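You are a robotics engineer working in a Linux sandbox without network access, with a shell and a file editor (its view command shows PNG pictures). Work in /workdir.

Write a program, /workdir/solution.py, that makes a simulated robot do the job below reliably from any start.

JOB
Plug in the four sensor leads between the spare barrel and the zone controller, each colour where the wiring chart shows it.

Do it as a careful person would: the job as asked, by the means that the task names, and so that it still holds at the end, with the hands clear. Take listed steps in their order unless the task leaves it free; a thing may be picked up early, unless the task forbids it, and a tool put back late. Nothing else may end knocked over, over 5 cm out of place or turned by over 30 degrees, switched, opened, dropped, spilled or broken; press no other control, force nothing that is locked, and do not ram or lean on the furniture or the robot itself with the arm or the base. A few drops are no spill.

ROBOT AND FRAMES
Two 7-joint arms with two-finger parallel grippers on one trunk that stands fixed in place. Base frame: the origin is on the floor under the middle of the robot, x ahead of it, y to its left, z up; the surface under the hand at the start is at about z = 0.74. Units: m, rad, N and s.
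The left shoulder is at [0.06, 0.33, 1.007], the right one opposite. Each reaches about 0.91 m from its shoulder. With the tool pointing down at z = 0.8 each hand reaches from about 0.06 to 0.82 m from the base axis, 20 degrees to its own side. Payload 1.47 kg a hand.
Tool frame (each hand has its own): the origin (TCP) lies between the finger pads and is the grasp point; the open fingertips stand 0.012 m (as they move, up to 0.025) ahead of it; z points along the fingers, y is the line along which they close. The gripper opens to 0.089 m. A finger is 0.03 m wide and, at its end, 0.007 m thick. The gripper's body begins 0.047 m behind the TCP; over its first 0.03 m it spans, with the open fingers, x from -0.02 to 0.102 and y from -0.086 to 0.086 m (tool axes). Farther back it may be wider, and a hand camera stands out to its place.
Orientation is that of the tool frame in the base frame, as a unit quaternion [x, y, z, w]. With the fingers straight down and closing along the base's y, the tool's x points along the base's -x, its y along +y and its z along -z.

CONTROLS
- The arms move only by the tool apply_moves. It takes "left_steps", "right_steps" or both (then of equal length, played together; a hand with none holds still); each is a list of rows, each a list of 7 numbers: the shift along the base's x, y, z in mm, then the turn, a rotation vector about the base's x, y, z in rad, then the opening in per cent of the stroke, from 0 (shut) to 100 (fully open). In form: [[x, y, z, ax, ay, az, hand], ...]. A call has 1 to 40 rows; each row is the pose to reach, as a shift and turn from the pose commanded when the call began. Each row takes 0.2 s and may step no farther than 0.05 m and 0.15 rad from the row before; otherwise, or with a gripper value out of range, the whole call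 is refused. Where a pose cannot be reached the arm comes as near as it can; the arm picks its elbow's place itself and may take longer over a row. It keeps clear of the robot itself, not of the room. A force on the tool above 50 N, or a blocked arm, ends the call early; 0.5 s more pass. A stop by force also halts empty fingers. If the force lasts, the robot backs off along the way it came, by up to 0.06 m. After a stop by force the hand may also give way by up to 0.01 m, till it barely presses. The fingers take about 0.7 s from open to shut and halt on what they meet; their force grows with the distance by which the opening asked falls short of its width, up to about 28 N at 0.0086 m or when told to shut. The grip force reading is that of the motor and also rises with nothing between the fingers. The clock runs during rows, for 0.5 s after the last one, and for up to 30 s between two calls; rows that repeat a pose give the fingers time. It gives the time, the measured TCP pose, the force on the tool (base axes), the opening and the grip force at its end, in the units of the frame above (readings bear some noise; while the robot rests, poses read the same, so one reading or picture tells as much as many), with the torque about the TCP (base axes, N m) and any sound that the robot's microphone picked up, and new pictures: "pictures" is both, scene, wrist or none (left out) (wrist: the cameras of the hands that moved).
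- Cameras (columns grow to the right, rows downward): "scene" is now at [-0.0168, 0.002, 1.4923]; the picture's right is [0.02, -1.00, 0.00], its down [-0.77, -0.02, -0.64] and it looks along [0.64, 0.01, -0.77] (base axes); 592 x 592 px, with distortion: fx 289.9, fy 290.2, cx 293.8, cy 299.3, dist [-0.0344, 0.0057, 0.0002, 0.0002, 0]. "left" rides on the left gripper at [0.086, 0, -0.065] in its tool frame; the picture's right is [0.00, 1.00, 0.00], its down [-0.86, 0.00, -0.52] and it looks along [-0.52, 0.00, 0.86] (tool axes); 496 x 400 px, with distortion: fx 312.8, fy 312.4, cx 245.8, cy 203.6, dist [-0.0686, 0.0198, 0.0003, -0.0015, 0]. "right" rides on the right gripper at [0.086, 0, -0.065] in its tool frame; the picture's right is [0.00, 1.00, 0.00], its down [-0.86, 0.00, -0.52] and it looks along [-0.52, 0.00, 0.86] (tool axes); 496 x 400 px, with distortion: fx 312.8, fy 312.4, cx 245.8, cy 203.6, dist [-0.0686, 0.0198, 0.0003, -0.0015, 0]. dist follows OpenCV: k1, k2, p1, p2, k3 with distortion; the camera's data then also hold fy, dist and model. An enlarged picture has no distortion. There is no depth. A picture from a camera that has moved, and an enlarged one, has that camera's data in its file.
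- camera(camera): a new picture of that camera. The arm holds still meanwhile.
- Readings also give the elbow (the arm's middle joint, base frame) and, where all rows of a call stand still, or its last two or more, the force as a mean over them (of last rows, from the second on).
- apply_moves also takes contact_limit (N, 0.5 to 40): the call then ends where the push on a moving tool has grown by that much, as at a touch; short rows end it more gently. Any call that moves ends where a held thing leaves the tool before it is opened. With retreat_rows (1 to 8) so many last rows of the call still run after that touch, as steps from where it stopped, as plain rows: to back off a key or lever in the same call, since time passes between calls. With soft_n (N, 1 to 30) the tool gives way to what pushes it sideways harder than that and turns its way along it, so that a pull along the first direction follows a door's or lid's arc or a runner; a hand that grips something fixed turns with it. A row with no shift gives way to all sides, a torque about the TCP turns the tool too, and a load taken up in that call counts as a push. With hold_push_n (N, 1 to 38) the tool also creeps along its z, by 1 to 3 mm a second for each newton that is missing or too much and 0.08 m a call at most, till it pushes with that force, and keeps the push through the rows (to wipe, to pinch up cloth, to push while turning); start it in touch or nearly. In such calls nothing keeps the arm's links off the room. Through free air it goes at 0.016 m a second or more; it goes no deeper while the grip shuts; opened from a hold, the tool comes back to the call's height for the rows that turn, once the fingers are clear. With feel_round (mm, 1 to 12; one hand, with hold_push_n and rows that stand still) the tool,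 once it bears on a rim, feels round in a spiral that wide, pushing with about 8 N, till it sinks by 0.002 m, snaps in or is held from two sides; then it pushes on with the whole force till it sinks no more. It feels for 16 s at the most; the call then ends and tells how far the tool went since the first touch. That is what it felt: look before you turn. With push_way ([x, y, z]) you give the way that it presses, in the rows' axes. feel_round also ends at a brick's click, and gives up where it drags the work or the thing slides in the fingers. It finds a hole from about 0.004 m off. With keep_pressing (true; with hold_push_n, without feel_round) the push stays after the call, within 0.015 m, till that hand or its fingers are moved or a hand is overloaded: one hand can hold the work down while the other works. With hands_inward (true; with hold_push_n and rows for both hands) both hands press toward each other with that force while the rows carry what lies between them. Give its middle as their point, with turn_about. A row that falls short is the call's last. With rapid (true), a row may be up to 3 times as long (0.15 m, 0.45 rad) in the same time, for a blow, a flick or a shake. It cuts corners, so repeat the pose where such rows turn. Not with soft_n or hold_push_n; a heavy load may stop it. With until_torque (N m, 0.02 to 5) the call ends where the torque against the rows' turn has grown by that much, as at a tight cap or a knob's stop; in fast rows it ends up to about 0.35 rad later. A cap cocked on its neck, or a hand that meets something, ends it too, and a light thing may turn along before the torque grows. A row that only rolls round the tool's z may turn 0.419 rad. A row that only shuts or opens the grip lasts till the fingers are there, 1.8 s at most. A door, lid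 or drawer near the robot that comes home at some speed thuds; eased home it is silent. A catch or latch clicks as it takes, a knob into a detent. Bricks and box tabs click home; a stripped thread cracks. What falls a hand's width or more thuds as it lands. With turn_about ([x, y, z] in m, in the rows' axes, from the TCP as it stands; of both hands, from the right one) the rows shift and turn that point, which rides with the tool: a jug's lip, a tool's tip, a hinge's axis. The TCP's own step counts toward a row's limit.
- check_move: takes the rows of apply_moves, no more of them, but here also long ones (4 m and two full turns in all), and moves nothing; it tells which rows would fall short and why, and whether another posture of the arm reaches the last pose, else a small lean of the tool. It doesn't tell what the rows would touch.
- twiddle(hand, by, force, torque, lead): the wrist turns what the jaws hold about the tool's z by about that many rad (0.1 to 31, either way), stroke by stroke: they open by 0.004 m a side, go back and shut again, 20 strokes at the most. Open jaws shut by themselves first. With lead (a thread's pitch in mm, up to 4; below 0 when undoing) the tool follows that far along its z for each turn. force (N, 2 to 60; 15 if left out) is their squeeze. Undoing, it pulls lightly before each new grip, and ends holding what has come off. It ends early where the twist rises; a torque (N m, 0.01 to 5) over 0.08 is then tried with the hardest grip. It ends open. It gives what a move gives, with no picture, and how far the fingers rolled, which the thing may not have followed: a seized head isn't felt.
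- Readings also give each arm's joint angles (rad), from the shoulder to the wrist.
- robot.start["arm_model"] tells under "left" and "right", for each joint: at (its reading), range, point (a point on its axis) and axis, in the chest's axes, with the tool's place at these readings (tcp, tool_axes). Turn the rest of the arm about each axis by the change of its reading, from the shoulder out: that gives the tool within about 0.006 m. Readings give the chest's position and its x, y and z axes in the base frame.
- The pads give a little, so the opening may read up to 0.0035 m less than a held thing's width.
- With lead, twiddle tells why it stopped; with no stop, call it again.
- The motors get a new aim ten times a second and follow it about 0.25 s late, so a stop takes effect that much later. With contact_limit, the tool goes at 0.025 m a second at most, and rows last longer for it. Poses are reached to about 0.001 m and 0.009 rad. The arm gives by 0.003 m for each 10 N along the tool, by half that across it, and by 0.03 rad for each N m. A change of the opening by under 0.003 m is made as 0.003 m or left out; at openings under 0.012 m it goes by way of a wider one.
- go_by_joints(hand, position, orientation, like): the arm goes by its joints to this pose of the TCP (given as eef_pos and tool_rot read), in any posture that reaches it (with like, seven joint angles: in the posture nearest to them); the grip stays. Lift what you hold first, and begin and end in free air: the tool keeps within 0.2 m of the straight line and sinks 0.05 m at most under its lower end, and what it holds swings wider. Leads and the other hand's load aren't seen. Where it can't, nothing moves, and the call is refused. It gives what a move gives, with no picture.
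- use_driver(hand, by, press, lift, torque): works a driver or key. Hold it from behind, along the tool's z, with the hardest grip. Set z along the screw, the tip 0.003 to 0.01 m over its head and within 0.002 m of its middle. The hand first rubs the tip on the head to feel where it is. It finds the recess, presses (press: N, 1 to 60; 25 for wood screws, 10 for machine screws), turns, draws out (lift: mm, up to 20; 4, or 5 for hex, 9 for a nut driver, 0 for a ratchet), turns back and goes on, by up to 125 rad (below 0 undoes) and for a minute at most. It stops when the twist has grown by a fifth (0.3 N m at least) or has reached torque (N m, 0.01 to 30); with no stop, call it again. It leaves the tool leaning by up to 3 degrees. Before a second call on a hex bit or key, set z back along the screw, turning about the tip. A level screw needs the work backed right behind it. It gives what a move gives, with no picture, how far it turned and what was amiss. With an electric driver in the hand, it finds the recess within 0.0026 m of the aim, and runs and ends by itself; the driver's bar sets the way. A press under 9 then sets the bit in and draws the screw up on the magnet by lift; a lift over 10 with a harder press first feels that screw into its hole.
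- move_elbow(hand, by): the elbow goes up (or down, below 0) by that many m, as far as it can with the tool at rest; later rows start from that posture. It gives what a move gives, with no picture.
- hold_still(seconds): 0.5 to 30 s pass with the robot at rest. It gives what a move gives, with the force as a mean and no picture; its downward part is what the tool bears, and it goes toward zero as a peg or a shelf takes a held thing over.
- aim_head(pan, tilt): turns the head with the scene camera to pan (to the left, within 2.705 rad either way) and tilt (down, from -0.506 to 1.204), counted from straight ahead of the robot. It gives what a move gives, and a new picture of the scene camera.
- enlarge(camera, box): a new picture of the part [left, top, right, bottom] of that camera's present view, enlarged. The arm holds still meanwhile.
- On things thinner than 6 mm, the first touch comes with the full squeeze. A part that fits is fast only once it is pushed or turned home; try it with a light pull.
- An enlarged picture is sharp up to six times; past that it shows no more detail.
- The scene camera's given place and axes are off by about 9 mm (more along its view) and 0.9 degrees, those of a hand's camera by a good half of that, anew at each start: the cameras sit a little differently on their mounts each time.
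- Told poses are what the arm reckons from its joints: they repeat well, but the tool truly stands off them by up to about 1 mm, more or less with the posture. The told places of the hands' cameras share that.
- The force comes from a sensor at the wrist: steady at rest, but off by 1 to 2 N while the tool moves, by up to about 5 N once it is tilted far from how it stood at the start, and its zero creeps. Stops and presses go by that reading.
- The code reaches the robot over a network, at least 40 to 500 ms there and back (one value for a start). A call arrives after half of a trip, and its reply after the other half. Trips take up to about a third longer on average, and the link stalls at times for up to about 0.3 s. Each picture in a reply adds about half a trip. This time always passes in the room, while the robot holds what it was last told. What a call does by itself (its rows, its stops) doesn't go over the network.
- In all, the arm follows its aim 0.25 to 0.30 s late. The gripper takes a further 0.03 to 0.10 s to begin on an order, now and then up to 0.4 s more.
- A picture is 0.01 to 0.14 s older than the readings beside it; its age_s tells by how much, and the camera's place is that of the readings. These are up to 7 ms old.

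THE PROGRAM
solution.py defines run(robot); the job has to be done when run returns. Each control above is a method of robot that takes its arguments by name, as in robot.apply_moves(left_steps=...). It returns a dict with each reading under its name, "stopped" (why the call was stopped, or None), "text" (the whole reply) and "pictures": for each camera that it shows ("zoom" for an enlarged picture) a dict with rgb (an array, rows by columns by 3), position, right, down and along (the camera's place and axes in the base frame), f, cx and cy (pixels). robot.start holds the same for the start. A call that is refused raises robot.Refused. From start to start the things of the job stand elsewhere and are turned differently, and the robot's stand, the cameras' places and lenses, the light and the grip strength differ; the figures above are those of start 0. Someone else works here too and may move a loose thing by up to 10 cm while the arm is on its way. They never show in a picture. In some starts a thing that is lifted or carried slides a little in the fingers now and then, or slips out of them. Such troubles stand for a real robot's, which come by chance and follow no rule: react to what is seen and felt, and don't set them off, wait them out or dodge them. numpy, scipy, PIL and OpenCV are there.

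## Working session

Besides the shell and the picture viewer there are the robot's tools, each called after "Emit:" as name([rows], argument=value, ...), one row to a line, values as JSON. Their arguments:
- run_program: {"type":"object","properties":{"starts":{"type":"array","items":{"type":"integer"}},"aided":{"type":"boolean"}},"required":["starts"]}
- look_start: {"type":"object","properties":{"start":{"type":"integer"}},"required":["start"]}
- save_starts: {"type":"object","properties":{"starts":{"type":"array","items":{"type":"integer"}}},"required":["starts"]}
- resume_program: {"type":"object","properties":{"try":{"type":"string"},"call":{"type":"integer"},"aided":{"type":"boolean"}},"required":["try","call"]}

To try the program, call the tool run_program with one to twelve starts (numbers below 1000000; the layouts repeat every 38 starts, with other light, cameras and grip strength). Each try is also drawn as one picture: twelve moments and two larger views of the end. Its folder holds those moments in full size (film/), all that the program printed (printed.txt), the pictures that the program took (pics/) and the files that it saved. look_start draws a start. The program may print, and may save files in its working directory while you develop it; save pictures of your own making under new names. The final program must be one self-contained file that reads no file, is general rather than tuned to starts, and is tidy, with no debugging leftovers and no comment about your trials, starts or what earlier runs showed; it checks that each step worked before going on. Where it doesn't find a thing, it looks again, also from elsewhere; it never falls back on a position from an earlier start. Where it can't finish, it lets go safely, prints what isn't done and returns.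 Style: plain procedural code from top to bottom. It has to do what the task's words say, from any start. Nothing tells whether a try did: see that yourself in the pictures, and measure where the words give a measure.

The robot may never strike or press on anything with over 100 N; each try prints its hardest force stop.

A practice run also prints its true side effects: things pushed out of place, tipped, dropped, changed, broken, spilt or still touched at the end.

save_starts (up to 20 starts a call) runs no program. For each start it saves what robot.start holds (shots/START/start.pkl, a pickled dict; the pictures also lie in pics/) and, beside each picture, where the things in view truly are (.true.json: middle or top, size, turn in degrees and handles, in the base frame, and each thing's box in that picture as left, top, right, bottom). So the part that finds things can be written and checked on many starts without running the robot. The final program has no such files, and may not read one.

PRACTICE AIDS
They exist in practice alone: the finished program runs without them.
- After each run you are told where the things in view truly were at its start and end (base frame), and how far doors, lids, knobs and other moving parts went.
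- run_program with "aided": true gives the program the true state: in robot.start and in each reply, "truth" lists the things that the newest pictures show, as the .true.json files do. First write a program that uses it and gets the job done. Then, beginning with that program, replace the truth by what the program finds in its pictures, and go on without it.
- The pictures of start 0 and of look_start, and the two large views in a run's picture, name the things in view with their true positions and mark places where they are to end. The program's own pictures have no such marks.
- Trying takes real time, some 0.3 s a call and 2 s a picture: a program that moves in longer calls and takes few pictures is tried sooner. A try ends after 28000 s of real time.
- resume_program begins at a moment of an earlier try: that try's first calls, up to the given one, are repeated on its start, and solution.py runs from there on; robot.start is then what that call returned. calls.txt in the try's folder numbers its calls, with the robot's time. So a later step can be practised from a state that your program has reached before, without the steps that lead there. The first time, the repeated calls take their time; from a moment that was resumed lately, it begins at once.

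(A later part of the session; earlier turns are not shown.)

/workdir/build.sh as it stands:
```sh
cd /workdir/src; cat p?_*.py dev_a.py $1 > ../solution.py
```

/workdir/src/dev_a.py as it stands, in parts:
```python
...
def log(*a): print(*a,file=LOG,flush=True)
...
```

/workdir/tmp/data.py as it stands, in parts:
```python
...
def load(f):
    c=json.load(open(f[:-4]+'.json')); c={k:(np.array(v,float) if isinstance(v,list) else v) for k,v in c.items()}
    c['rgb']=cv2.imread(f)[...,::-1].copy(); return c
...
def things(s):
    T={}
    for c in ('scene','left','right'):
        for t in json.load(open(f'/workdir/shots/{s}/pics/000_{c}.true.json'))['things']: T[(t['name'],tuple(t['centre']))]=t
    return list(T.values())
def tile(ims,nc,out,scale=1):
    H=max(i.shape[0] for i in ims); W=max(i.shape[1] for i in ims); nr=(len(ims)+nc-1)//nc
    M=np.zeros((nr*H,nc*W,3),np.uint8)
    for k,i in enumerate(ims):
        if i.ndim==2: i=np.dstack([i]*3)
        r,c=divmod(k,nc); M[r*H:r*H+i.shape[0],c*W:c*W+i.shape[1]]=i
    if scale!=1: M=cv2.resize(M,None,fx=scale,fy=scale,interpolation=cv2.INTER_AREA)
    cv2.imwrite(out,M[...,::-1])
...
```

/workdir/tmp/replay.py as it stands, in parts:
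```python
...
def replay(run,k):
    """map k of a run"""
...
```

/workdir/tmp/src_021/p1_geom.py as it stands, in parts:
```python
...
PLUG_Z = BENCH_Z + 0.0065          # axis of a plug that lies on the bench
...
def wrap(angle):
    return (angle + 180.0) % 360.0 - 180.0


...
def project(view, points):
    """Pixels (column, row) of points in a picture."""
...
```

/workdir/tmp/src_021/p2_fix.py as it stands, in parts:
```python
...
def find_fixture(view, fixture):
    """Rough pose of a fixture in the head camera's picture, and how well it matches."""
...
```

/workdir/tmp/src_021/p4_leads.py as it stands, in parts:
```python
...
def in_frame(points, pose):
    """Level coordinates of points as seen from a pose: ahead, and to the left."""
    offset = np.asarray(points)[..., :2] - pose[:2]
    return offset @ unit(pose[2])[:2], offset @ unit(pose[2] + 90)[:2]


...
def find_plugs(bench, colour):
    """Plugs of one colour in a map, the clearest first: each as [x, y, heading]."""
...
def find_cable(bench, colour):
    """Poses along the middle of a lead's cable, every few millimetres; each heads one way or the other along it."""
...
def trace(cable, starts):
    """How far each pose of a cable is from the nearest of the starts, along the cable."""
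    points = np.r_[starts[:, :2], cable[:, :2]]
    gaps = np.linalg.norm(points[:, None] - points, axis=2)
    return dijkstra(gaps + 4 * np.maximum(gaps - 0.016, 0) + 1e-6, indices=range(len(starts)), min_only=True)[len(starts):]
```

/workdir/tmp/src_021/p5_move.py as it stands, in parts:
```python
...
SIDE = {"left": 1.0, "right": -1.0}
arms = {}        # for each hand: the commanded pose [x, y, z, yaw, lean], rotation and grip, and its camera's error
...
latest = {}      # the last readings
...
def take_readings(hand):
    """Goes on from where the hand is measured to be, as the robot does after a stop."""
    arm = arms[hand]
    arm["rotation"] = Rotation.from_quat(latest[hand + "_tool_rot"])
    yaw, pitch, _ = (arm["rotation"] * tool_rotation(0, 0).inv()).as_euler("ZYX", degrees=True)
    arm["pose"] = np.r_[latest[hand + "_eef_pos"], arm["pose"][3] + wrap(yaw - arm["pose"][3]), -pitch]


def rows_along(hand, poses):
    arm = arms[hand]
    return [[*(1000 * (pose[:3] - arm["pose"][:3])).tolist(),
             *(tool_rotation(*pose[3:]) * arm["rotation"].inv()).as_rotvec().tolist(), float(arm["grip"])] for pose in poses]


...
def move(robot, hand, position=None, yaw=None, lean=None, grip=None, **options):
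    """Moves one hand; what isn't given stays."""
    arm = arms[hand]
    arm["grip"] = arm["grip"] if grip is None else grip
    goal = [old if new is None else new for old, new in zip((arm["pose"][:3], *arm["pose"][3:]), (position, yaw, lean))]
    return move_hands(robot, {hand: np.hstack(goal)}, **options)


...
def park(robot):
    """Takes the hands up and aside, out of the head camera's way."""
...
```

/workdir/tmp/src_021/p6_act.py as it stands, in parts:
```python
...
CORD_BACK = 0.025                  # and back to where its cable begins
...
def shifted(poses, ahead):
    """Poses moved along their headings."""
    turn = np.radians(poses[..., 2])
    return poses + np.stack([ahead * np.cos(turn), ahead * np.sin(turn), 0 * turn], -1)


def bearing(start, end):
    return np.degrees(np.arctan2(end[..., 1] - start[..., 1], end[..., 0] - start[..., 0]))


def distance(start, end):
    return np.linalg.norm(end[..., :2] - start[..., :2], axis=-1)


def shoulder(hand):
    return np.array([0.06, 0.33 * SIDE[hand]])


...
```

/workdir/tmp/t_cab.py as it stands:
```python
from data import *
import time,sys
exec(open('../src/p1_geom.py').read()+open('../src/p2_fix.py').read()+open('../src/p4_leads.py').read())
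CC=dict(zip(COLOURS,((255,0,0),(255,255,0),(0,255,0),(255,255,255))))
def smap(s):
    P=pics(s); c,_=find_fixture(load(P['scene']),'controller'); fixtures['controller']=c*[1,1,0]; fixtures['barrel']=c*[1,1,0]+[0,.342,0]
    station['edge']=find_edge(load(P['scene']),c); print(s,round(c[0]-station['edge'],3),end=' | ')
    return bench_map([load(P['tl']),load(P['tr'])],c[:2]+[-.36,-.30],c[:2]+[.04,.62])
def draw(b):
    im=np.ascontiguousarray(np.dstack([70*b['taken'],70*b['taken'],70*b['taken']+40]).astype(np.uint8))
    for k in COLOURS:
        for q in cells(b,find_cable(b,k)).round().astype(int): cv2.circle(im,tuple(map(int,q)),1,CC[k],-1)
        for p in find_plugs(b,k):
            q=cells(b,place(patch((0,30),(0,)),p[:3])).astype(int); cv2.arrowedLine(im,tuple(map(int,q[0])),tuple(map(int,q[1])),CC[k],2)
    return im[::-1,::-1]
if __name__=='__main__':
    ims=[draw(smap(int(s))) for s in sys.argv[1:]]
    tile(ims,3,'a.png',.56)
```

View /workdir/tmp/a.png

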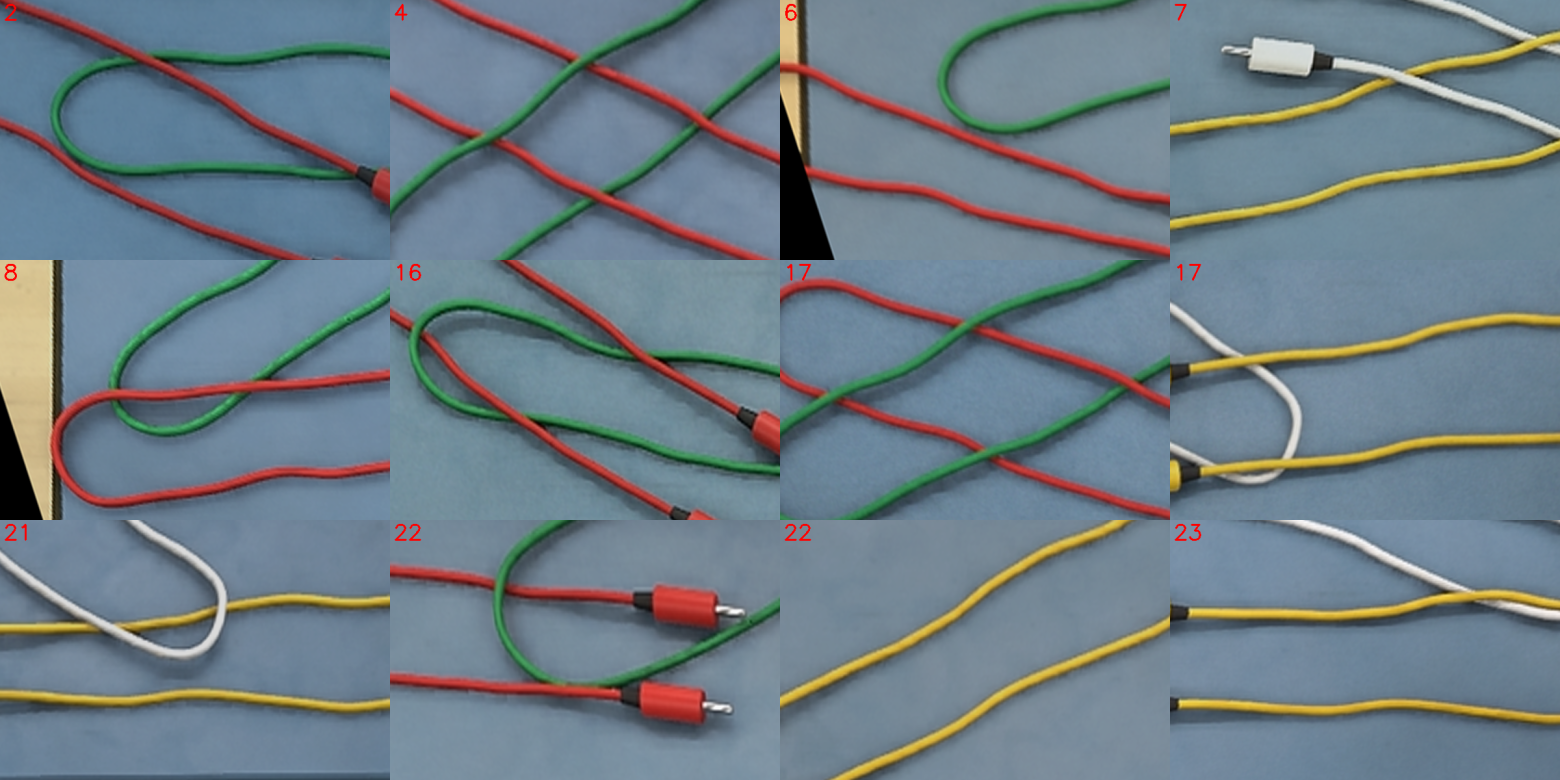

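```bash
cd /workdir/tmp && cat > t_land.py <<'E'
from replay import *
for run in sorted(glob.glob('/workdir/runs/021_*')):
    name=os.path.basename(run); L=open(run+'/log.txt').read().split('\n'); n=0
    for i,l in enumerate(L):
        m=re.match(r'(\d+) call \d+ (\w+) LAY \S+ (\w+) \((.*?)\) \((.*?)\) \((.*?)\)',l)
        if not m: continue
        j=i+1
        while j<len(L) and not re.match(r'\d+ call',L[j]): j+=1
        if any('FAILED' in x for x in L[i:j]): continue
        n+=1
        if n>4: break
        k=int(m[1]); col=m[2]; g,t,r=[np.array(list(map(float,m[q].split()))) for q in (4,5,6)]
        b0=replay(name,k); b=replay(name,k+1); P=find_plugs(b,col); P0=find_plugs(b0,col)
        fr=np.r_[r[:2],bearing(r,t)]
        c=find_cable(b0,col); ix=distance(g,c).argmin(); ln=[trace(c,shifted(p[None],-CORD_BACK))[ix] for p in P0]
        print(name[4:],k,col[0],'tan-draw %4.0f'%abs(wrap(r[2]-fr[2])),'len',np.round(ln,2),*['(%.3f %.3f %4.0f)'%(*in_frame(p,fr),wrap(p[2]-fr[2])) for p in P])
E
python t_land.py
```

```text
start1 1 w tan-draw   19 len [0.22 0.27] (0.240 -0.021    8) (0.214 -0.000    4)
start1 2 w tan-draw   55 len [0.24 0.22] (0.224 0.020   10) (0.252 -0.035   15)
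start12 0 w tan-draw  106 len [0.26 0.24] (0.237 -0.049    5) (0.245 0.026   -4)
start12 2 g tan-draw  156 len [0.28 0.22] (0.237 0.027   15) (0.235 0.005   18)
start12 4 g tan-draw  151 len [0.22 0.25] (0.239 0.029   14) (0.238 0.007   18)
start12 5 g tan-draw   40 len [0.23 0.26] (0.244 -0.012   13) (0.253 0.032   10)
start14 0 w tan-draw   80 len [0.25 0.25] (0.252 -0.039    1) (0.238 0.040  -12)
start14 1 w tan-draw  100 len [0.25 0.25] (0.225 0.048  -19) (0.247 -0.038    2)
start14 2 w tan-draw  104 len [0.25 0.25] (0.229 0.048  -19) (0.248 -0.044    1)
start14 3 w tan-draw  105 len [0.25 0.25] (0.224 0.044  -19) (0.250 -0.042   -0)
start17 0 w tan-draw  168 len [0.16 0.3 ] (0.188 0.002   -8) (0.175 -0.015  -10)
start17 1 w tan-draw   22 len [0.24 0.21] (0.231 -0.001   -6) (0.219 -0.027   -8)
start17 2 w tan-draw   33 len [0.28 0.22] (0.234 -0.033   -6) (0.228 0.004  -18)
start17 9 r tan-draw  173 len [0.02] (0.104 0.016 -102) (0.035 -0.033  -34)
start19 1 g tan-draw    9 len [0.31 0.17] (0.188 0.004   25) (0.192 0.061   38)
start19 2 g tan-draw  176 len [0.18 0.19] (0.211 0.032   31) (0.193 0.005   30)
start19 3 g tan-draw  167 len [0.21 0.19] (0.204 0.023   32) (0.233 0.005   28)
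start19 5 g tan-draw   53 len [0.31 0.18] (0.256 -0.021   12) (0.188 0.068   43)
start3 0 w tan-draw   25 len [0.27 0.21] (0.232 -0.010  -13) (0.236 -0.032  -13)
start3 1 w tan-draw   68 len [0.24 0.24] (0.241 0.023  -17) (0.253 -0.044   -7)
start3 3 g tan-draw  169 len [0.1  0.24] (0.122 -0.008  -15) (0.102 0.114   41)
start3 4 g tan-draw  170 len [0.19 0.19] (0.209 0.003  -16) (0.210 -0.016   -5)
start5 0 w tan-draw   81 len [0.25 0.25] (0.246 -0.039   -6) (0.240 0.039  -15)
start5 1 w tan-draw   80 len [0.25 0.25] (0.250 -0.037   -6) (0.222 0.053  -21)
start5 2 w tan-draw   79 len [0.25 0.25] (0.216 0.056  -24) (0.255 -0.031   -6)
start5 3 w tan-draw  106 len [0.25 0.25] (0.257 -0.036   -8) (0.214 0.056  -24)
```

```bash
cd /workdir/tmp && cat > t_all2.py <<'E'
from t_cab import *
ims=[]
for s in range(24,38):
    v=load(f'/workdir/shots/{s}/pics/000_scene.png'); T=things(s)
    tray=[t for t in T if t['name']=='red scrap tray'][0]['centre']
    c,m=find_fixture(v,'controller'); 
    g=np.stack(np.meshgrid(np.arange(.08,-.40,-.0012),np.arange(.66,-.32,-.0012),indexing='ij'),-1)+c[:2]; pts=np.dstack([g,0*g[...,0]+PLUG_Z])
    im=cv2.remap(v['rgb'],project(v,pts).astype(np.float32),None,cv2.INTER_CUBIC)
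    for t in T:
        if 'plug' in t['name']:
            p=np.array(t['centre']); cv2.circle(im,(int((.66+c[1]-p[1])/.0012),int((.08+c[0]-p[0])/.0012)),9,CC[t['name'].split()[0]],2)
    cv2.putText(im,'%d %.2f'%(s,c[0]),(5,30),0,1.1,(255,0,0),2); ims.append(im)
tile(ims,4,'a.png',.55)
E
python t_all2.py
```

```text
Traceback (most recent call last):
  File "/workdir/tmp/t_all2.py", line 5, in <module>
    tray=[t for t in T if t['name']=='red scrap tray'][0]['centre']
         ~~~~~~~~~~~~~~~~~~~~~~~~~~~~~~~~~~~~~~~~~~~~~^^^
IndexError: list index out of range
```

View /workdir/tmp/a.png

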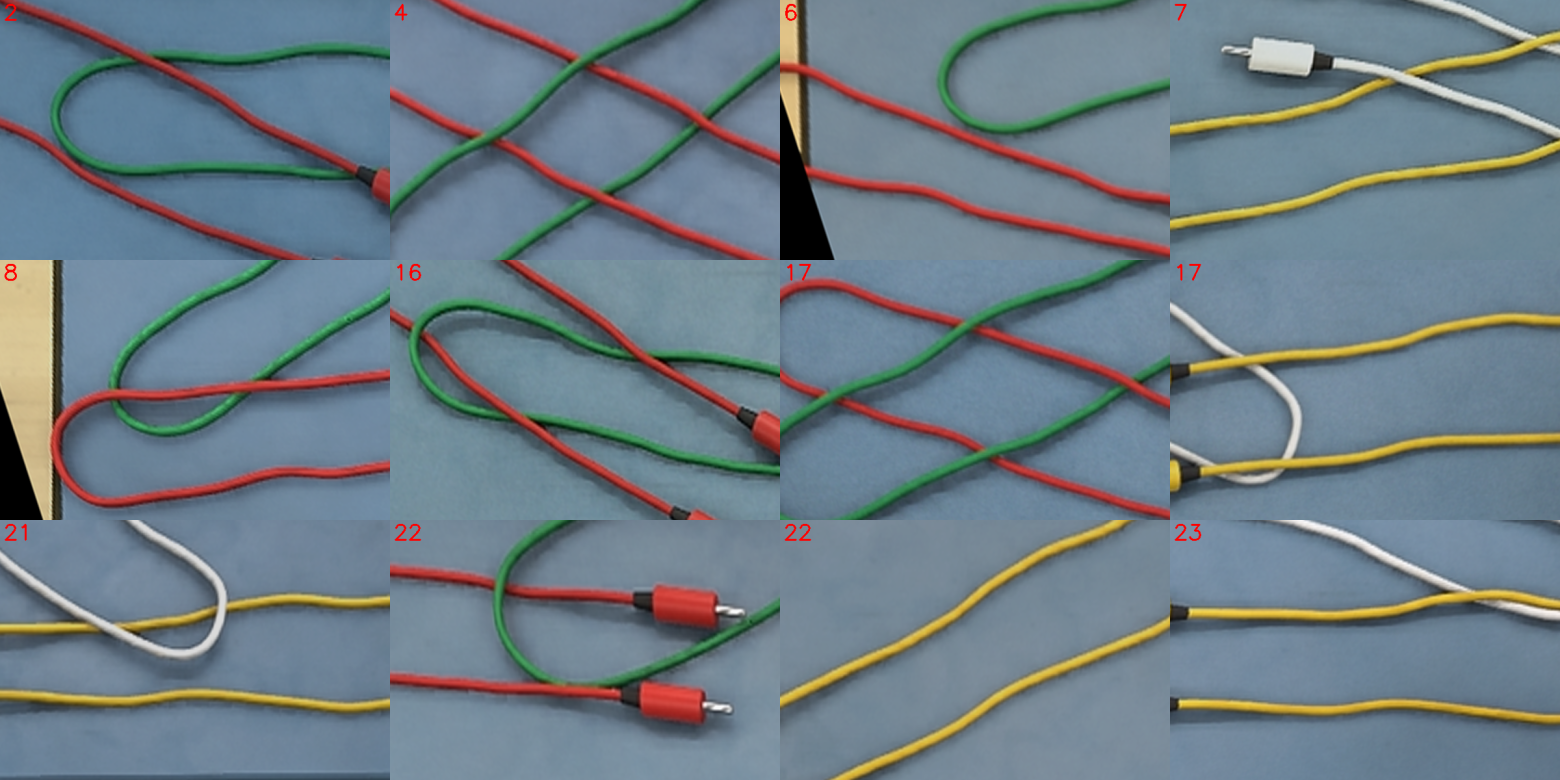

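```bash
cd /workdir/tmp && sed -i '/tray=/d' t_all2.py && python t_all2.py && echo ok
```

```text
ok
```

View /workdir/tmp/a.png

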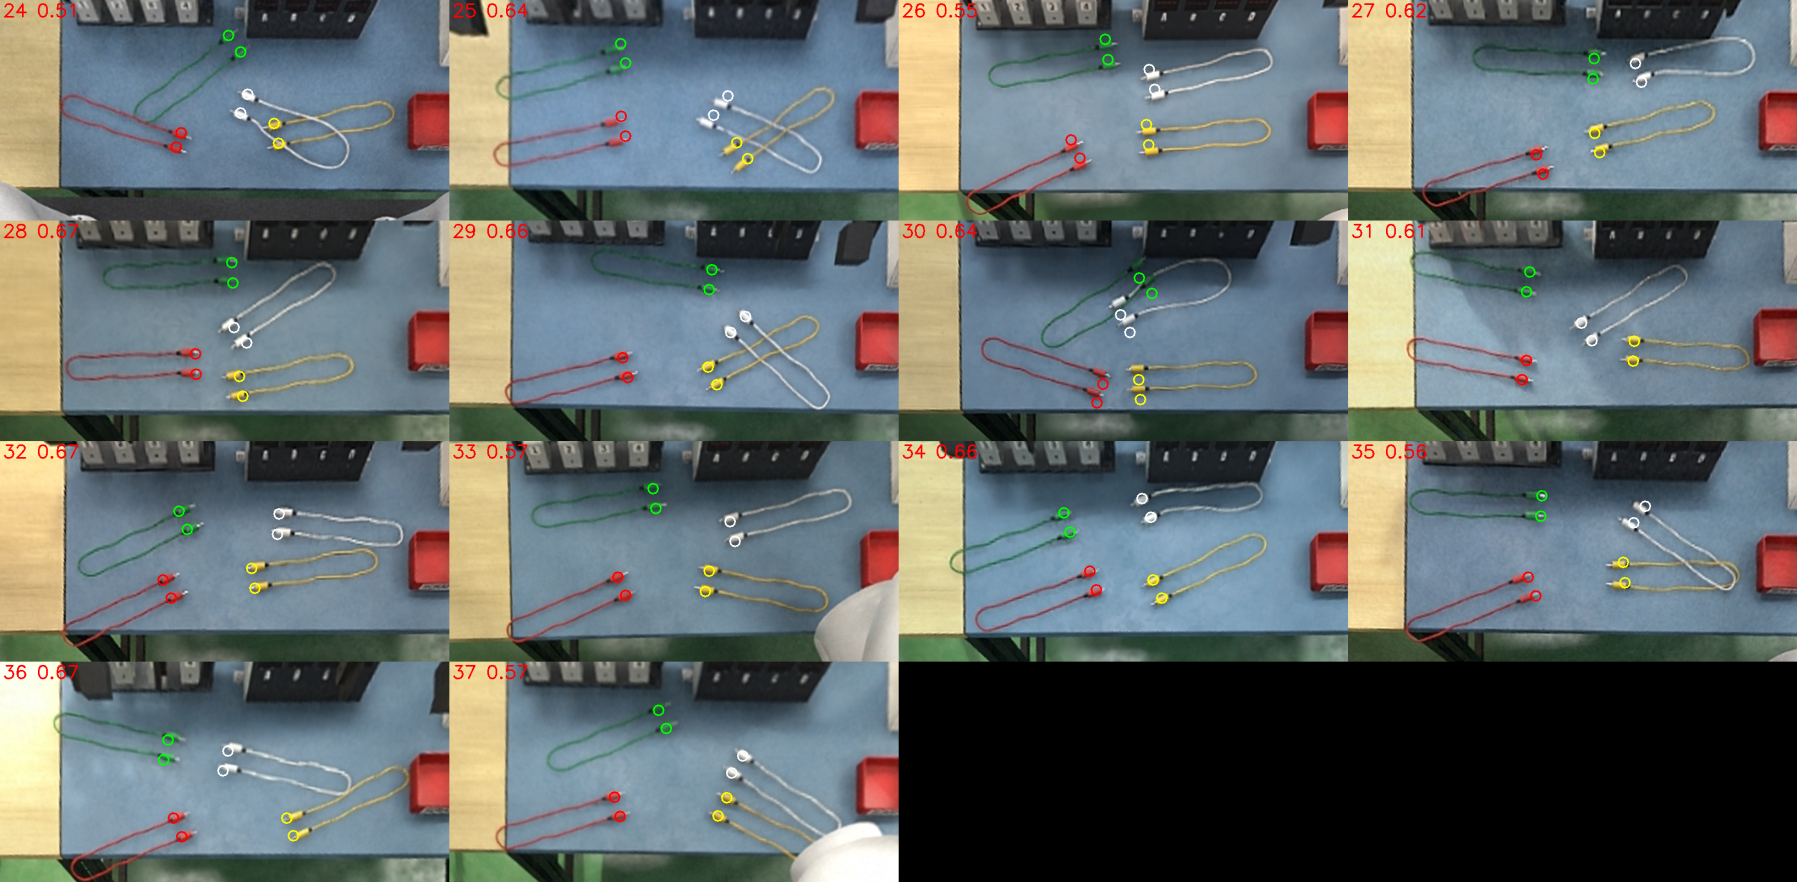

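```bash
cd /workdir && for d in runs/021_*; do echo -n "$d: "; grep "^  press" $d/log.txt | sed -E 's/.* ([0-9-]+\/[0-9-]+) ([0-9-]+\/[0-9-]+\*).*/\1>\2/; s/.*False.*/FAIL/' | tr '\n' ' '; echo; done; grep -h "press False" runs/021_*/log.txt | head -3; sed -n 1,30p runs/021_start13/calls.txt | cut -c1-160; ls runs/021_start13/pics | head -5
```

```text
runs/021_start1: FAIL 13/23>16/18* 10/18>14/15* 10/11>13/9* 12/14>14/14* 13/18>16/14* 12/9>13/9* 10/20>14/17* 13/14>15/13* 
runs/021_start12: 13/12>15/11* 13/12>14/12* 11/20>14/15* 12/20>17/15* 13/12>15/13* 9/14>12/12* 14/9>15/9* 10/12>13/11* 
runs/021_start13: 14/18>17/14* 11/14>15/11* 12/9>13/9* 15/15>16/15* 13/15>14/18* 13/9>14/9* 14/16>16/15* 11/14>14/9* 
runs/021_start14: 13/16>15/15* 13/14>15/14* 
runs/021_start17: 14/11>15/12* 13/9>14/9* 11/19>14/16* 15/9>16/9* FAIL FAIL FAIL 
runs/021_start19: 11/19>15/16* 14/14>15/14* 12/15>14/14* 11/20>14/16* 13/11>14/12* 10/18>14/12* 11/21>15/16* 10/21>14/16* 
runs/021_start3: 10/24>14/20* 13/15>14/14* 10/20>14/16* 12/10>15/10* 11/23>15/18* 11/20>15/14* 14/9>16/9* 10/27>14/20* 
runs/021_start5: 
  press False 1/4 1/8 2/12 1/1 | yz -0.2,-1.6 -0.2,-1.5 -0.2,-0.7
  press False -3/3 -2/4 -0/5 1/7 2/8 4/9 4/13 4/16 4/20 4/23 5/25 5/26 5/29 7/30 8/31 6/6 | yz 0.0,-1.5 -2.1,-2.6 -1.8,-3.7
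  press False 7/11 7/14 7/17 8/20 8/24 8/26 8/29 9/29 10/32 9/9 | yz -4.0,-3.8 -2.6,-3.3 -3.4,-5.1
1 1.4 s apply_moves
2 4.0 s apply_moves
3 5.2 s aim_head
4 11.2 s apply_moves
5 11.3 s camera
6 14.3 s apply_moves
7 14.5 s camera
8 16.4 s apply_moves
9 19.1 s apply_moves
10 22.6 s apply_moves
11 22.7 s camera
12 26.1 s apply_moves
13 26.2 s camera
14 28.1 s apply_moves
15 30.4 s apply_moves
16 30.5 s enlarge
17 30.8 s enlarge
18 31.0 s enlarge
19 36.6 s apply_moves
20 41.7 s apply_moves
21 41.8 s camera
22 42.8 s apply_moves
23 46.1 s apply_moves
24 48.8 s apply_moves
25 49.9 s apply_moves
26 53.8 s apply_moves
27 60.5 s apply_moves
28 65.7 s apply_moves
29 65.9 s camera
30 66.8 s apply_moves
000_left.json
000_left.png
000_right.json
000_right.png
000_scene.json
```

```bash
cd /workdir/tmp && cat > t_held.py <<'E'
from replay import *
first=True
for run in sorted(glob.glob('/workdir/runs/021_*')):
    if not os.path.exists(run+'/held.pkl'): continue
    H=[h for h in pickle.load(open(run+'/held.pkl','rb')) if h['k']==3]
    L=[l for l in open(run+'/log.txt') if l.startswith('  press')]
    l=[x for x in open(run+'/log.txt') if x.startswith("{'barrel'")][0]; fx=eval(l.split("} {'edge'",1)[0]+'}')
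    print(os.path.basename(run),{k:v.round(4).tolist() for k,v in fx.items()})
    i=0
    for h in H:
        t=min(h['truth'],key=lambda t:np.linalg.norm(np.array(t['centre'])-h['pos']))
        if first: print(t); first=False
        while i<len(L)-1 and 'False' in L[i]: i+=1
        f=[int(x.split('/')[1].strip('*')) for x in L[i].split('|')[0].split()[2:]]; k=[j for j,x in enumerate(L[i].split()[2:]) if '*' in x]; i+=1
        print('  ',h['hand'][0],h['colour'][0],((np.array(t['centre'])-h['pos'])*1000).round(1),'gz %.1f'%(1000*(h['gz']-PLUG_Z)),{k:v for k,v in t.items() if k in('turn','tilt','turn_deg','tilt_deg')},'F',max(f[:k[0]+1]) if k else None)
E
python t_held.py
```

```text
021_start1 {'barrel': [0.6095, 0.1435, -0.25], 'controller': [0.609, -0.2, 0.0]}
{'name': 'white sensor plug', 'centre': [0.568, -0.228, 0.777], 'size': [0.013, 0.013, 0.052], 'yaw': -80.0, 'tilt': 90, 'foot_top_z': [0.771, 0.784]}
   r w [ 12.7   1.1 -20.4] gz 20.0 {'tilt': 90} F 23
   l w [ 14.3   0.1 -20.9] gz 20.7 {'tilt': 90} F 18
   l g [ 13.8  -0.5 -20.4] gz 20.9 {'tilt': 90} F 11
   r g [ 13.9   1.4 -20.4] gz 20.7 {'tilt': 90} F 16
   r y [ 11.6   1.3 -19.2] gz 20.7 {'tilt': 93} F 18
   l y [ 13.1  -0.1 -21.2] gz 20.9 {'tilt': 90} F 10
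   r r [ 13.4   1.1 -20.2] gz 20.0 {'tilt': 90} F 20
   l r [ 12.8   0.3 -19.9] gz 20.4 {'tilt': 94} F 15
021_start12 {'barrel': [0.51, 0.195, 0.0], 'controller': [0.5095, -0.1465, 0.25]}
   r w [ 11.3   0.  -20.3] gz 20.5 {'tilt': 90} F 12
   l w [ 12.7  -0.1 -20. ] gz 20.4 {'tilt': 90} F 14
   l y [ 13.    0.6 -19.8] gz 20.3 {'tilt': 90} F 20
   r y [ 11.8   0.  -20.1] gz 20.4 {'tilt': 90} F 20
   r g [ 12.    0.1 -20.9] gz 20.6 {'tilt': 90} F 14
   l g [ 14.4  -0.2 -20.4] gz 20.6 {'tilt': 90} F 14
   r r [ 11.4   0.  -20.4] gz 20.3 {'tilt': 90} F 10
   l r [ 12.7   0.2 -20.9] gz 21.2 {'tilt': 90} F 12
021_start13 {'barrel': [0.5595, 0.1425, 0.0], 'controller': [0.558, -0.197, -0.25]}
   r w [ 11.9  -0.5 -20.8] gz 20.7 {'tilt': 90} F 18
   l w [ 12.1   0.3 -20.4] gz 20.4 {'tilt': 90} F 14
   l g [ 13.2   0.3 -20.2] gz 20.5 {'tilt': 90} F 9
   r g [ 12.2  -0.3 -21.2] gz 21.2 {'tilt': 90} F 16
   l y [ 13.5   0.2 -20.1] gz 20.4 {'tilt': 90} F 20
   r y [ 12.9  -0.8 -20.8] gz 20.9 {'tilt': 90} F 9
   r r [ 12.7  -0.1 -20.6] gz 20.4 {'tilt': 90} F 16
   l r [ 12.9  -0.2 -20.9] gz 20.2 {'tilt': 90} F 14
021_start14 {'barrel': [0.561, 0.2435, 0.25], 'controller': [0.559, -0.096, 0.5]}
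   r w [ 12.7  -0.2 -20.6] gz 20.6 {'tilt': 90} F 16
   l w [ 10.9   0.1 -20.7] gz 20.1 {'tilt': 90} F 16
021_start17 {'barrel': [0.51, 0.193, -0.25], 'controller': [0.509, -0.1475, -0.25]}
   r w [ 12.5  -0.6 -20. ] gz 20.6 {'tilt': 90} F 12
   l w [ 11.5  -0.4 -21.3] gz 20.8 {'tilt': 90} F 9
   l g [ 12.1  -0.8 -20.6] gz 20.4 {'tilt': 90} F 19
   r g [ 12.1   0.2 -20.1] gz 20.7 {'tilt': 90} F 9
   r r [ 10.2  -0.4 -20.1] gz 20.5 {'tilt': 89} F NoneTraceback (most recent call last):
  File "/workdir/tmp/t_held.py", line 14, in <module>
    f=[int(x.split('/')[1].strip('*')) for x in L[i].split('|')[0].split()[2:]]; k=[j for j,x in enumerate(L[i].split()[2:]) if '*' in x]; i+=1
                                                ~^^^
IndexError: list index out of range
```

```bash
cd /workdir
cat > src/dev_c.py <<'E'
def run(robot):
    latest.update(robot.start)
    for hand in SIDE:
        arms[hand] = {"pose": np.zeros(5), "grip": 100, "error": np.zeros(6)}
        take_readings(hand)
    park(robot)
    for hand,s in SIDE.items():
        for x,y in ((.45,.35),(.6,.39),(.45,.1),(.35,-.1),(.3,.1),(.55,0.0)):
            p=np.array([x,y*s,.92]); az=bearing(shoulder(hand),p)
            move(robot,hand,p,az+40*s,6.0)
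            for d in (-1,1):
                y0=arms[hand]['pose'][3]
                poses=[np.r_[p[:2],.92,y0+d*s*10*k,6] for k in range(1,41 if d>0 else 20)]
                r=robot.check_move(**{hand+'_steps':rows_along(hand,poses)})
                log(hand,x,y,'az %.0f y0 %.0f'%(az,y0),d,r['text'][:330].replace('\n',' '))
            park(robot)
        break
E
./build.sh dev_c.py
```

```text
(no output)
```

Emit:
run_program(starts=[13], aided=true)

```text
start 13: the program ran to its end; ended at 50 s after 32 calls; force stops 0; side effects: none; picture: runs/022_start13/film.png
truly, at the start (base frame, m): red sensor lead middle [0.263, 0.194, 0.742]; red sensor plug middle [0.284, 0.046, 0.746], turned -164.0 degrees; red sensor plug middle [0.327, 0.059, 0.746], turned -164.0 degrees; yellow sensor lead middle [0.29, -0.202, 0.743]; yellow sensor plug middle [0.324, -0.057, 0.746], turned 155.0 degrees; yellow sensor plug middle [0.365, -0.073, 0.746], turned 154.0 degrees; green sensor lead middle [0.418, 0.19, 0.743]; green sensor plug middle [0.397, 0.043, 0.746], turned 168.0 degrees; green sensor plug middle [0.441, 0.043, 0.746], turned 22.0 degrees; white sensor lead middle [0.431, -0.282, 0.743]; white sensor plug middle [0.444, -0.134, 0.746], turned 156.0 degrees; white sensor plug middle [0.487, -0.144, 0.746], turned 3.0 degrees; red scrap tray middle [0.375, -0.482, 0.755], turned -90.0 degrees
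truly, at the end (base frame, m): red sensor lead middle [0.263, 0.194, 0.742]; red sensor plug middle [0.284, 0.046, 0.746], turned -164.0 degrees; red sensor plug middle [0.327, 0.059, 0.746], turned -164.0 degrees; yellow sensor lead middle [0.29, -0.202, 0.743]; yellow sensor plug middle [0.324, -0.057, 0.746], turned 155.0 degrees; yellow sensor plug middle [0.365, -0.073, 0.746], turned 154.0 degrees; green sensor lead middle [0.418, 0.19, 0.743]; green sensor plug middle [0.397, 0.043, 0.746], turned 168.0 degrees; green sensor plug middle [0.441, 0.043, 0.746], turned 22.0 degrees; white sensor lead middle [0.431, -0.282, 0.743]; white sensor plug middle [0.444, -0.134, 0.746], turned 156.0 degrees; white sensor plug middle [0.487, -0.144, 0.746], turned 3.0 degrees; red scrap tray middle [0.375, -0.482, 0.755], turned -90.0 degrees; brass die middle [0.41, -0.667, 0.848], turned -90.0 degrees; knurled die nut middle [0.41, -0.667, 0.811], turned -90.0 degrees; red tape gun middle [0.439, 0.612, 0.769], turned 5.0 degrees
```

```bash
cd /workdir && cat runs/022_start13/log.txt
```

```text
left 0.45 0.35 az 3 y0 43 -1 left hand would fall short: row 10, 11, 12, 13, 14, 15, 16, 17, 18, 19 (row 10: joint 2, 7 at its end (1 is at the shoulder); short by 0.002 m and 0.122 rad; another posture of the arm reaches the last pose)
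left 0.45 0.35 az 3 y0 43 1 left hand would fall short: row 19, 20, 21, 22, 23, 24, 25, 26, 27 (row 19: joint 2, 7 at its end (1 is at the shoulder); short by 0.002 m and 1.344 rad; another posture of the arm reaches the last pose)
left 0.6 0.39 az 6 y0 46 -1 left hand would fall short: row 9, 10, 11, 12, 13, 14, 15, 16, 17, 18, 19 (row 9: joint 7 at its end (1 is at the shoulder); short by 0.0 m and 0.192 rad; another posture of the arm reaches the last pose)
left 0.6 0.39 az 6 y0 46 1 left hand would fall short: row 18, 19, 20, 21, 22, 23, 24, 25, 26, 27, 28 (row 18: joint 7 at its end (1 is at the shoulder); short by 0.0 m and 1.763 rad; another posture of the arm reaches the last pose)
left 0.45 0.1 az -31 y0 9 -1 left hand would fall short: row 9, 10, 11, 12, 13, 14, 15, 16, 17, 18, 19 (row 9: joint 7 at its end (1 is at the shoulder); short by 0.0 m and 0.052 rad; another posture of the arm reaches the last pose)
left 0.45 0.1 az -31 y0 9 1 left hand would fall short: row 18, 19, 20, 21, 22, 23, 24, 25, 26, 27 (row 18: joint 7 at its end (1 is at the shoulder); short by 0.0 m and 1.623 rad; another posture of the arm reaches the last pose)
left 0.35 -0.1 az -56 y0 -16 -1 left hand would fall short: row 9, 10, 11, 12, 13, 14, 15, 16, 17, 18 (row 9: joint 7 at its end (1 is at the shoulder); short by 0.0 m and 0.157 rad; another posture of the arm reaches the last pose)
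left 0.35 -0.1 az -56 y0 -16 1 left hand would fall short: row 18, 19, 20, 21, 22, 23, 24, 25, 26, 27, 28 (row 18: joint 7 at its end (1 is at the shoulder); short by 0.0 m and 1.728 rad; another posture of the arm reaches the last pose)
left 0.3 0.1 az -44 y0 -4 -1 left hand would fall short: row 11, 12, 13, 14, 15, 16, 17, 18, 19 (row 11: joint 2, 7 at its end (1 is at the shoulder); short by 0.003 m and 0.227 rad; another posture of the arm reaches the last pose)
left 0.3 0.1 az -44 y0 -4 1 left hand would fall short: row 19, 20, 21, 22, 23, 24, 25, 26 (row 19: joint 2, 7 at its end (1 is at the shoulder); short by 0.001 m and 1.274 rad; another posture of the arm reaches the last pose)
left 0.55 0.0 az -34 y0 6 -1 left hand would fall short: row 8, 9, 10, 11, 12, 13, 14, 15, 16, 17, 18 (row 8: joint 7 at its end (1 is at the shoulder); short by 0.001 m and 0.105 rad; another posture of the arm reaches the last pose)
left 0.55 0.0 az -34 y0 6 1 left hand would fall short: row 18, 19, 20, 21, 22, 23, 24, 25, 26, 27, 28 (row 18: joint 7 at its end (1 is at the shoulder); short by 0.002 m and 1.833 rad; another posture of the arm reaches the last pose)
```

```bash
cd /workdir && cat > src/dev_c.py <<'E'
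def run(robot):
    latest.update(robot.start)
    for hand in SIDE:
        arms[hand] = {"pose": np.zeros(5), "grip": 100, "error": np.zeros(6)}
        take_readings(hand)
    park(robot)
    for hand,s in SIDE.items():
        for x,y in ((.45,.35),(.62,.3),(.45,.1),(.35,-.1),(.3,.1),(.55,0.0),(.45,-.18),(.25,.2)):
            p=np.array([x,y*s,.92]); az=bearing(shoulder(hand),p); out=[]
            for d,o in ((-1,40),(1,290)):
                move(robot,hand,p,az+o*s,6.0)
                y0=arms[hand]['pose'][3]
                poses=[np.r_[p[:2],.77,y0+d*s*5*k,6] for k in range(0,30)]
                r=robot.check_move(**{hand+'_steps':rows_along(hand,poses)})
                m=re.search(r'row (\d+): (.*?) at',r['text'])
                out.append(('%.0f'%((y0-az)*s+d*5*(int(m[1])-2)),m[2]) if m else r['text'][:80])
            log(hand,x,y,'az %.0f'%az,*out,np.round(latest[hand+'_joint angles'],1))
            park(robot)
        log(robot.start['arm_model'][hand] if 0 else [j['range'] for j in robot.start['arm_model'][hand]['joints']] if 'joints' in robot.start['arm_model'][hand] else str(robot.start['arm_model'][hand])[:100])
E
./build.sh dev_c.py
```

```text
(no output)
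```

Emit:
run_program(starts=[13], aided=true)

```text
start 13: the program ran to its end; ended at 402 s after 154 calls; force stops 1, the hardest at 60 N; side effects: none; picture: runs/023_start13/film.png
truly, at the start (base frame, m): red sensor lead middle [0.263, 0.194, 0.742]; red sensor plug middle [0.284, 0.046, 0.746], turned -164.0 degrees; red sensor plug middle [0.327, 0.059, 0.746], turned -164.0 degrees; yellow sensor lead middle [0.29, -0.202, 0.743]; yellow sensor plug middle [0.324, -0.057, 0.746], turned 155.0 degrees; yellow sensor plug middle [0.365, -0.073, 0.746], turned 154.0 degrees; green sensor lead middle [0.418, 0.19, 0.743]; green sensor plug middle [0.397, 0.043, 0.746], turned 168.0 degrees; green sensor plug middle [0.441, 0.043, 0.746], turned 22.0 degrees; white sensor lead middle [0.431, -0.282, 0.743]; white sensor plug middle [0.444, -0.134, 0.746], turned 156.0 degrees; white sensor plug middle [0.487, -0.144, 0.746], turned 3.0 degrees; red scrap tray middle [0.375, -0.482, 0.755], turned -90.0 degrees
truly, at the end (base frame, m): red sensor lead middle [0.263, 0.194, 0.742]; red sensor plug middle [0.284, 0.046, 0.746], turned -164.0 degrees; red sensor plug middle [0.327, 0.059, 0.746], turned -164.0 degrees; yellow sensor lead middle [0.29, -0.202, 0.743]; yellow sensor plug middle [0.324, -0.057, 0.746], turned 155.0 degrees; yellow sensor plug middle [0.365, -0.073, 0.746], turned 154.0 degrees; green sensor lead middle [0.418, 0.19, 0.743]; green sensor plug middle [0.397, 0.043, 0.746], turned 168.0 degrees; green sensor plug middle [0.441, 0.043, 0.746], turned 22.0 degrees; white sensor lead middle [0.431, -0.282, 0.743]; white sensor plug middle [0.444, -0.134, 0.746], turned 156.0 degrees; white sensor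 plug middle [0.487, -0.144, 0.746], turned 3.0 degrees; red scrap tray middle [0.375, -0.482, 0.755], turned -90.0 degrees; brass die middle [0.41, -0.667, 0.848], turned -90.0 degrees; knurled die nut middle [0.41, -0.667, 0.811], turned -90.0 degrees; red tape gun middle [0.439, 0.612, 0.769], turned 5.0 degrees
```

```bash
cd /workdir && cat runs/023_start13/log.txt
```

```text
left 0.45 0.35 az 3 ('-45', 'joint 7') ('405', 'joint 7') [ 0.5 -0.3 -0.6  2.4 -0.1  0.9  1.9]
left 0.62 0.3 az -3 ('-40', 'joint 7') ('355', 'joint 1, 7') [ 2.6 -0.4 -2.4  1.8 -0.2  1.   2. ]
left 0.45 0.1 az -31 ('-45', 'joint 7') ('405', 'joint 7') [ 1.4 -0.  -0.9  2.2  0.1  0.9  1.8]
left 0.35 -0.1 az -56 ('-40', 'joint 7') ('400', 'joint 7') [ 1.9  0.3 -1.   1.9  0.5  1.   1.6]
left 0.3 0.1 az -44 ('-45', 'joint 7') ('405', 'joint 7') [ 0.6 -0.4  0.1  2.6  0.2  1.   1.7]
left 0.55 0.0 az -34 ('-35', 'joint 7') ('395', 'joint 7') [ 1.5  1.  -1.4  1.6  1.1  1.5  1.3]
left 0.45 -0.18 az -53 ('-30', 'joint 7') ('390', 'joint 7') [ 1.5  0.9 -1.1  1.3  0.9  1.4  1.5]
left 0.25 0.2 az -34 ('-40', 'joint 7') left hand would fall short: row 16, 17, 18, 19, 20, 21, 22, 23, 24, 25, 26, 27,  [-0.  -1.   0.5  2.9  0.5  1.3  1.4]
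{'at': [0.85783, -0.25133, -0.18151, 1.85337, -0.04555, 1.53502, -2.45812], 'range': [[-3.05433, 3.0
right 0.45 0.35 az -3 ('-45', 'joint 7') ('405', 'joint 7') [ 0.6 -0.3 -0.7  2.4 -0.1  0.9  2. ]
right 0.62 0.3 az 3 ('-35', 'joint 7') every row is in reach [ 2.4 -0.4 -2.2  1.8 -0.5  1.1 -0.3]
right 0.45 0.1 az 31 ('-45', 'joint 7') ('405', 'joint 7') [ 2.6  0.  -2.1  2.2  0.2  0.9  1.8]
right 0.35 -0.1 az 56 ('-40', 'joint 7') right hand would fall short: row 24, 25, 26, 27, 28, 29, 30 (row 24: the arm wou [ 2.1  0.6 -1.3  1.9  0.7  1.2  1.4]
right 0.3 0.1 az 44 ('-45', 'joint 7') right hand would fall short: row 25, 26, 27, 28, 29, 30 (row 25: the arm would m [ 0.7 -0.4  0.   2.6  0.1  0.9  1.8]
right 0.55 0.0 az 34 ('-35', 'joint 7') ('395', 'joint 7') [ 1.5  1.1 -1.5  1.5  1.2  1.6  1.3]
right 0.45 -0.18 az 53 ('-30', 'joint 7') ('390', 'joint 7') [ 1.6  1.  -1.2  1.3  1.   1.5  1.4]
right 0.25 0.2 az 34 ('-45', 'joint 7') right hand would fall short: row 17, 18, 19, 20, 21, 22, 23, 24, 25, 26, 27, 28, [ 0.1 -1.   0.4  2.9  0.4  1.2  1.5]
{'at': [1.41058, -0.53267, -0.8032, 2.0347, -0.37507, 1.49959, -2.43281], 'range': [[-3.05433, 3.054
```

```bash
cd /workdir && grep -n -i "stop\|force" runs/023_start13/calls.txt | head; ls runs/023_start13/film; cat runs/023_start13/printed.txt | head -5; awk 'NR>=72 && NR<=96' runs/023_start13/calls.txt | cut -c1-150
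```

```text
00_0s.png
01_21s.png
02_50s.png
03_72s.png
04_98s.png
05_123s.png
06_156s.png
07_186s.png
08_238s.png
09_284s.png
10_358s.png
11_402s.png
72 186.1 s go_by_joints
73 188.7 s apply_moves
74 188.8 s check_move
75 193.1 s apply_moves
76 197.4 s apply_moves
77 197.5 s check_move
78 198.6 s apply_moves
79 203.0 s apply_moves
80 207.3 s apply_moves
81 209.4 s apply_moves
82 209.5 s check_move
83 213.7 s apply_moves
84 218.0 s apply_moves
85 218.1 s check_move
86 219.2 s apply_moves
87 224.0 s apply_moves
88 228.9 s apply_moves
89 229.8 s apply_moves
90 231.1 s go_by_joints
91 234.0 s apply_moves
92 234.1 s check_move
93 238.1 s apply_moves
94 238.2 s check_move
95 239.7 s apply_moves
96 244.9 s apply_moves
```

View /workdir/runs/023_start13/film.png

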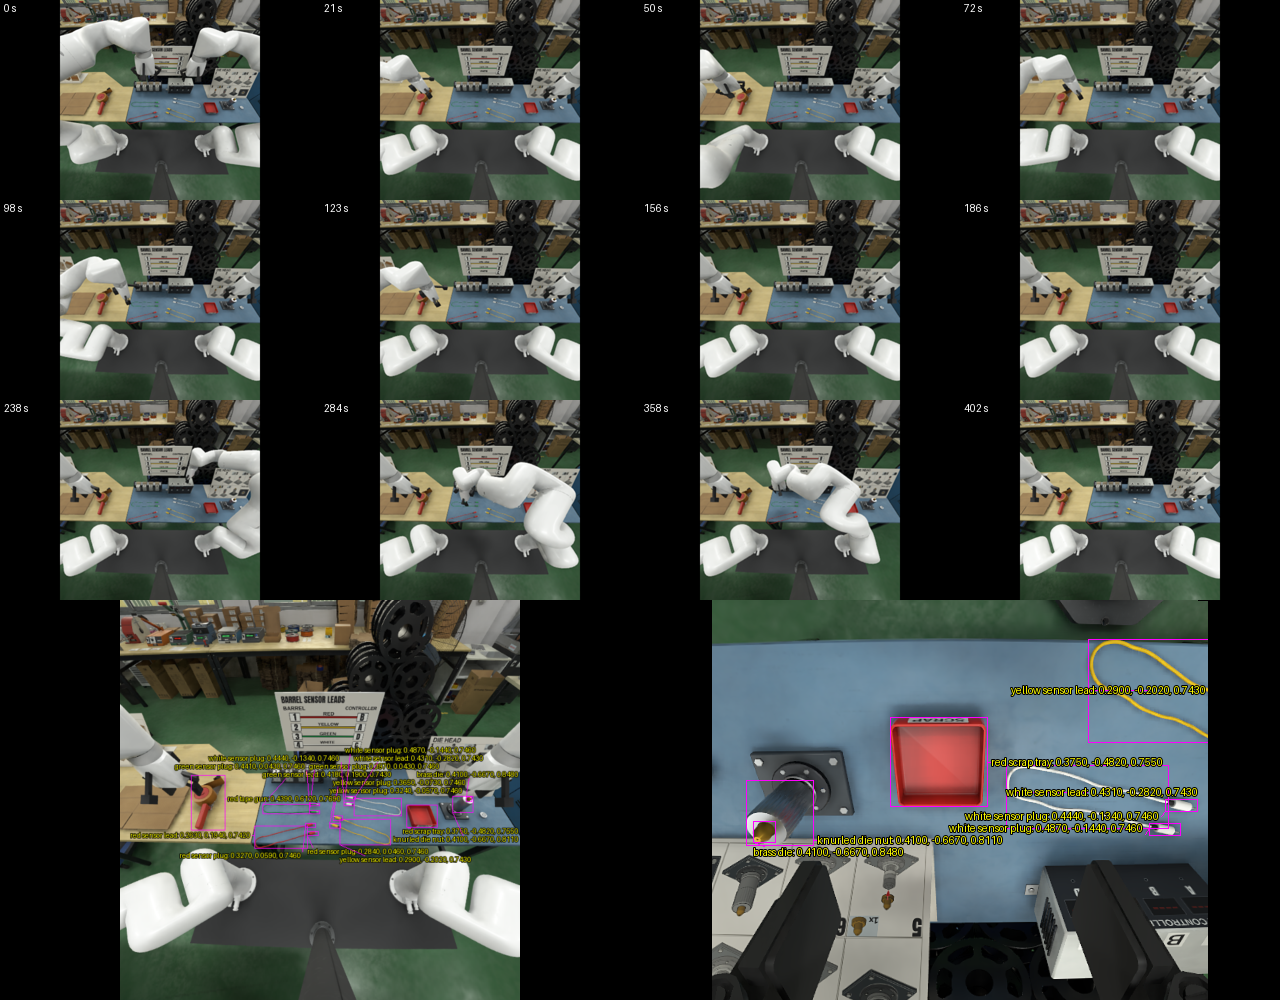

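```bash
cd /workdir/tmp
cat > t_seat.py <<'E'
from replay import *
ims=[]
for s in (1,3,12,13,19):
    z=sorted(glob.glob(f'/workdir/runs/021_start{s}/pics/*_zoom.png'))
    for f in z[:-3:-1]:
        im=load(f)['rgb']; ims.append(im[:230])
    print(im.shape,load(f)['f'])
tile(ims,2,'a.png',1)
E
python t_seat.py
```

```text
(592, 592, 3) 889.9
(592, 592, 3) 898.1
(592, 592, 3) 830.2
(592, 592, 3) 850.1
(592, 592, 3) 822.3
```

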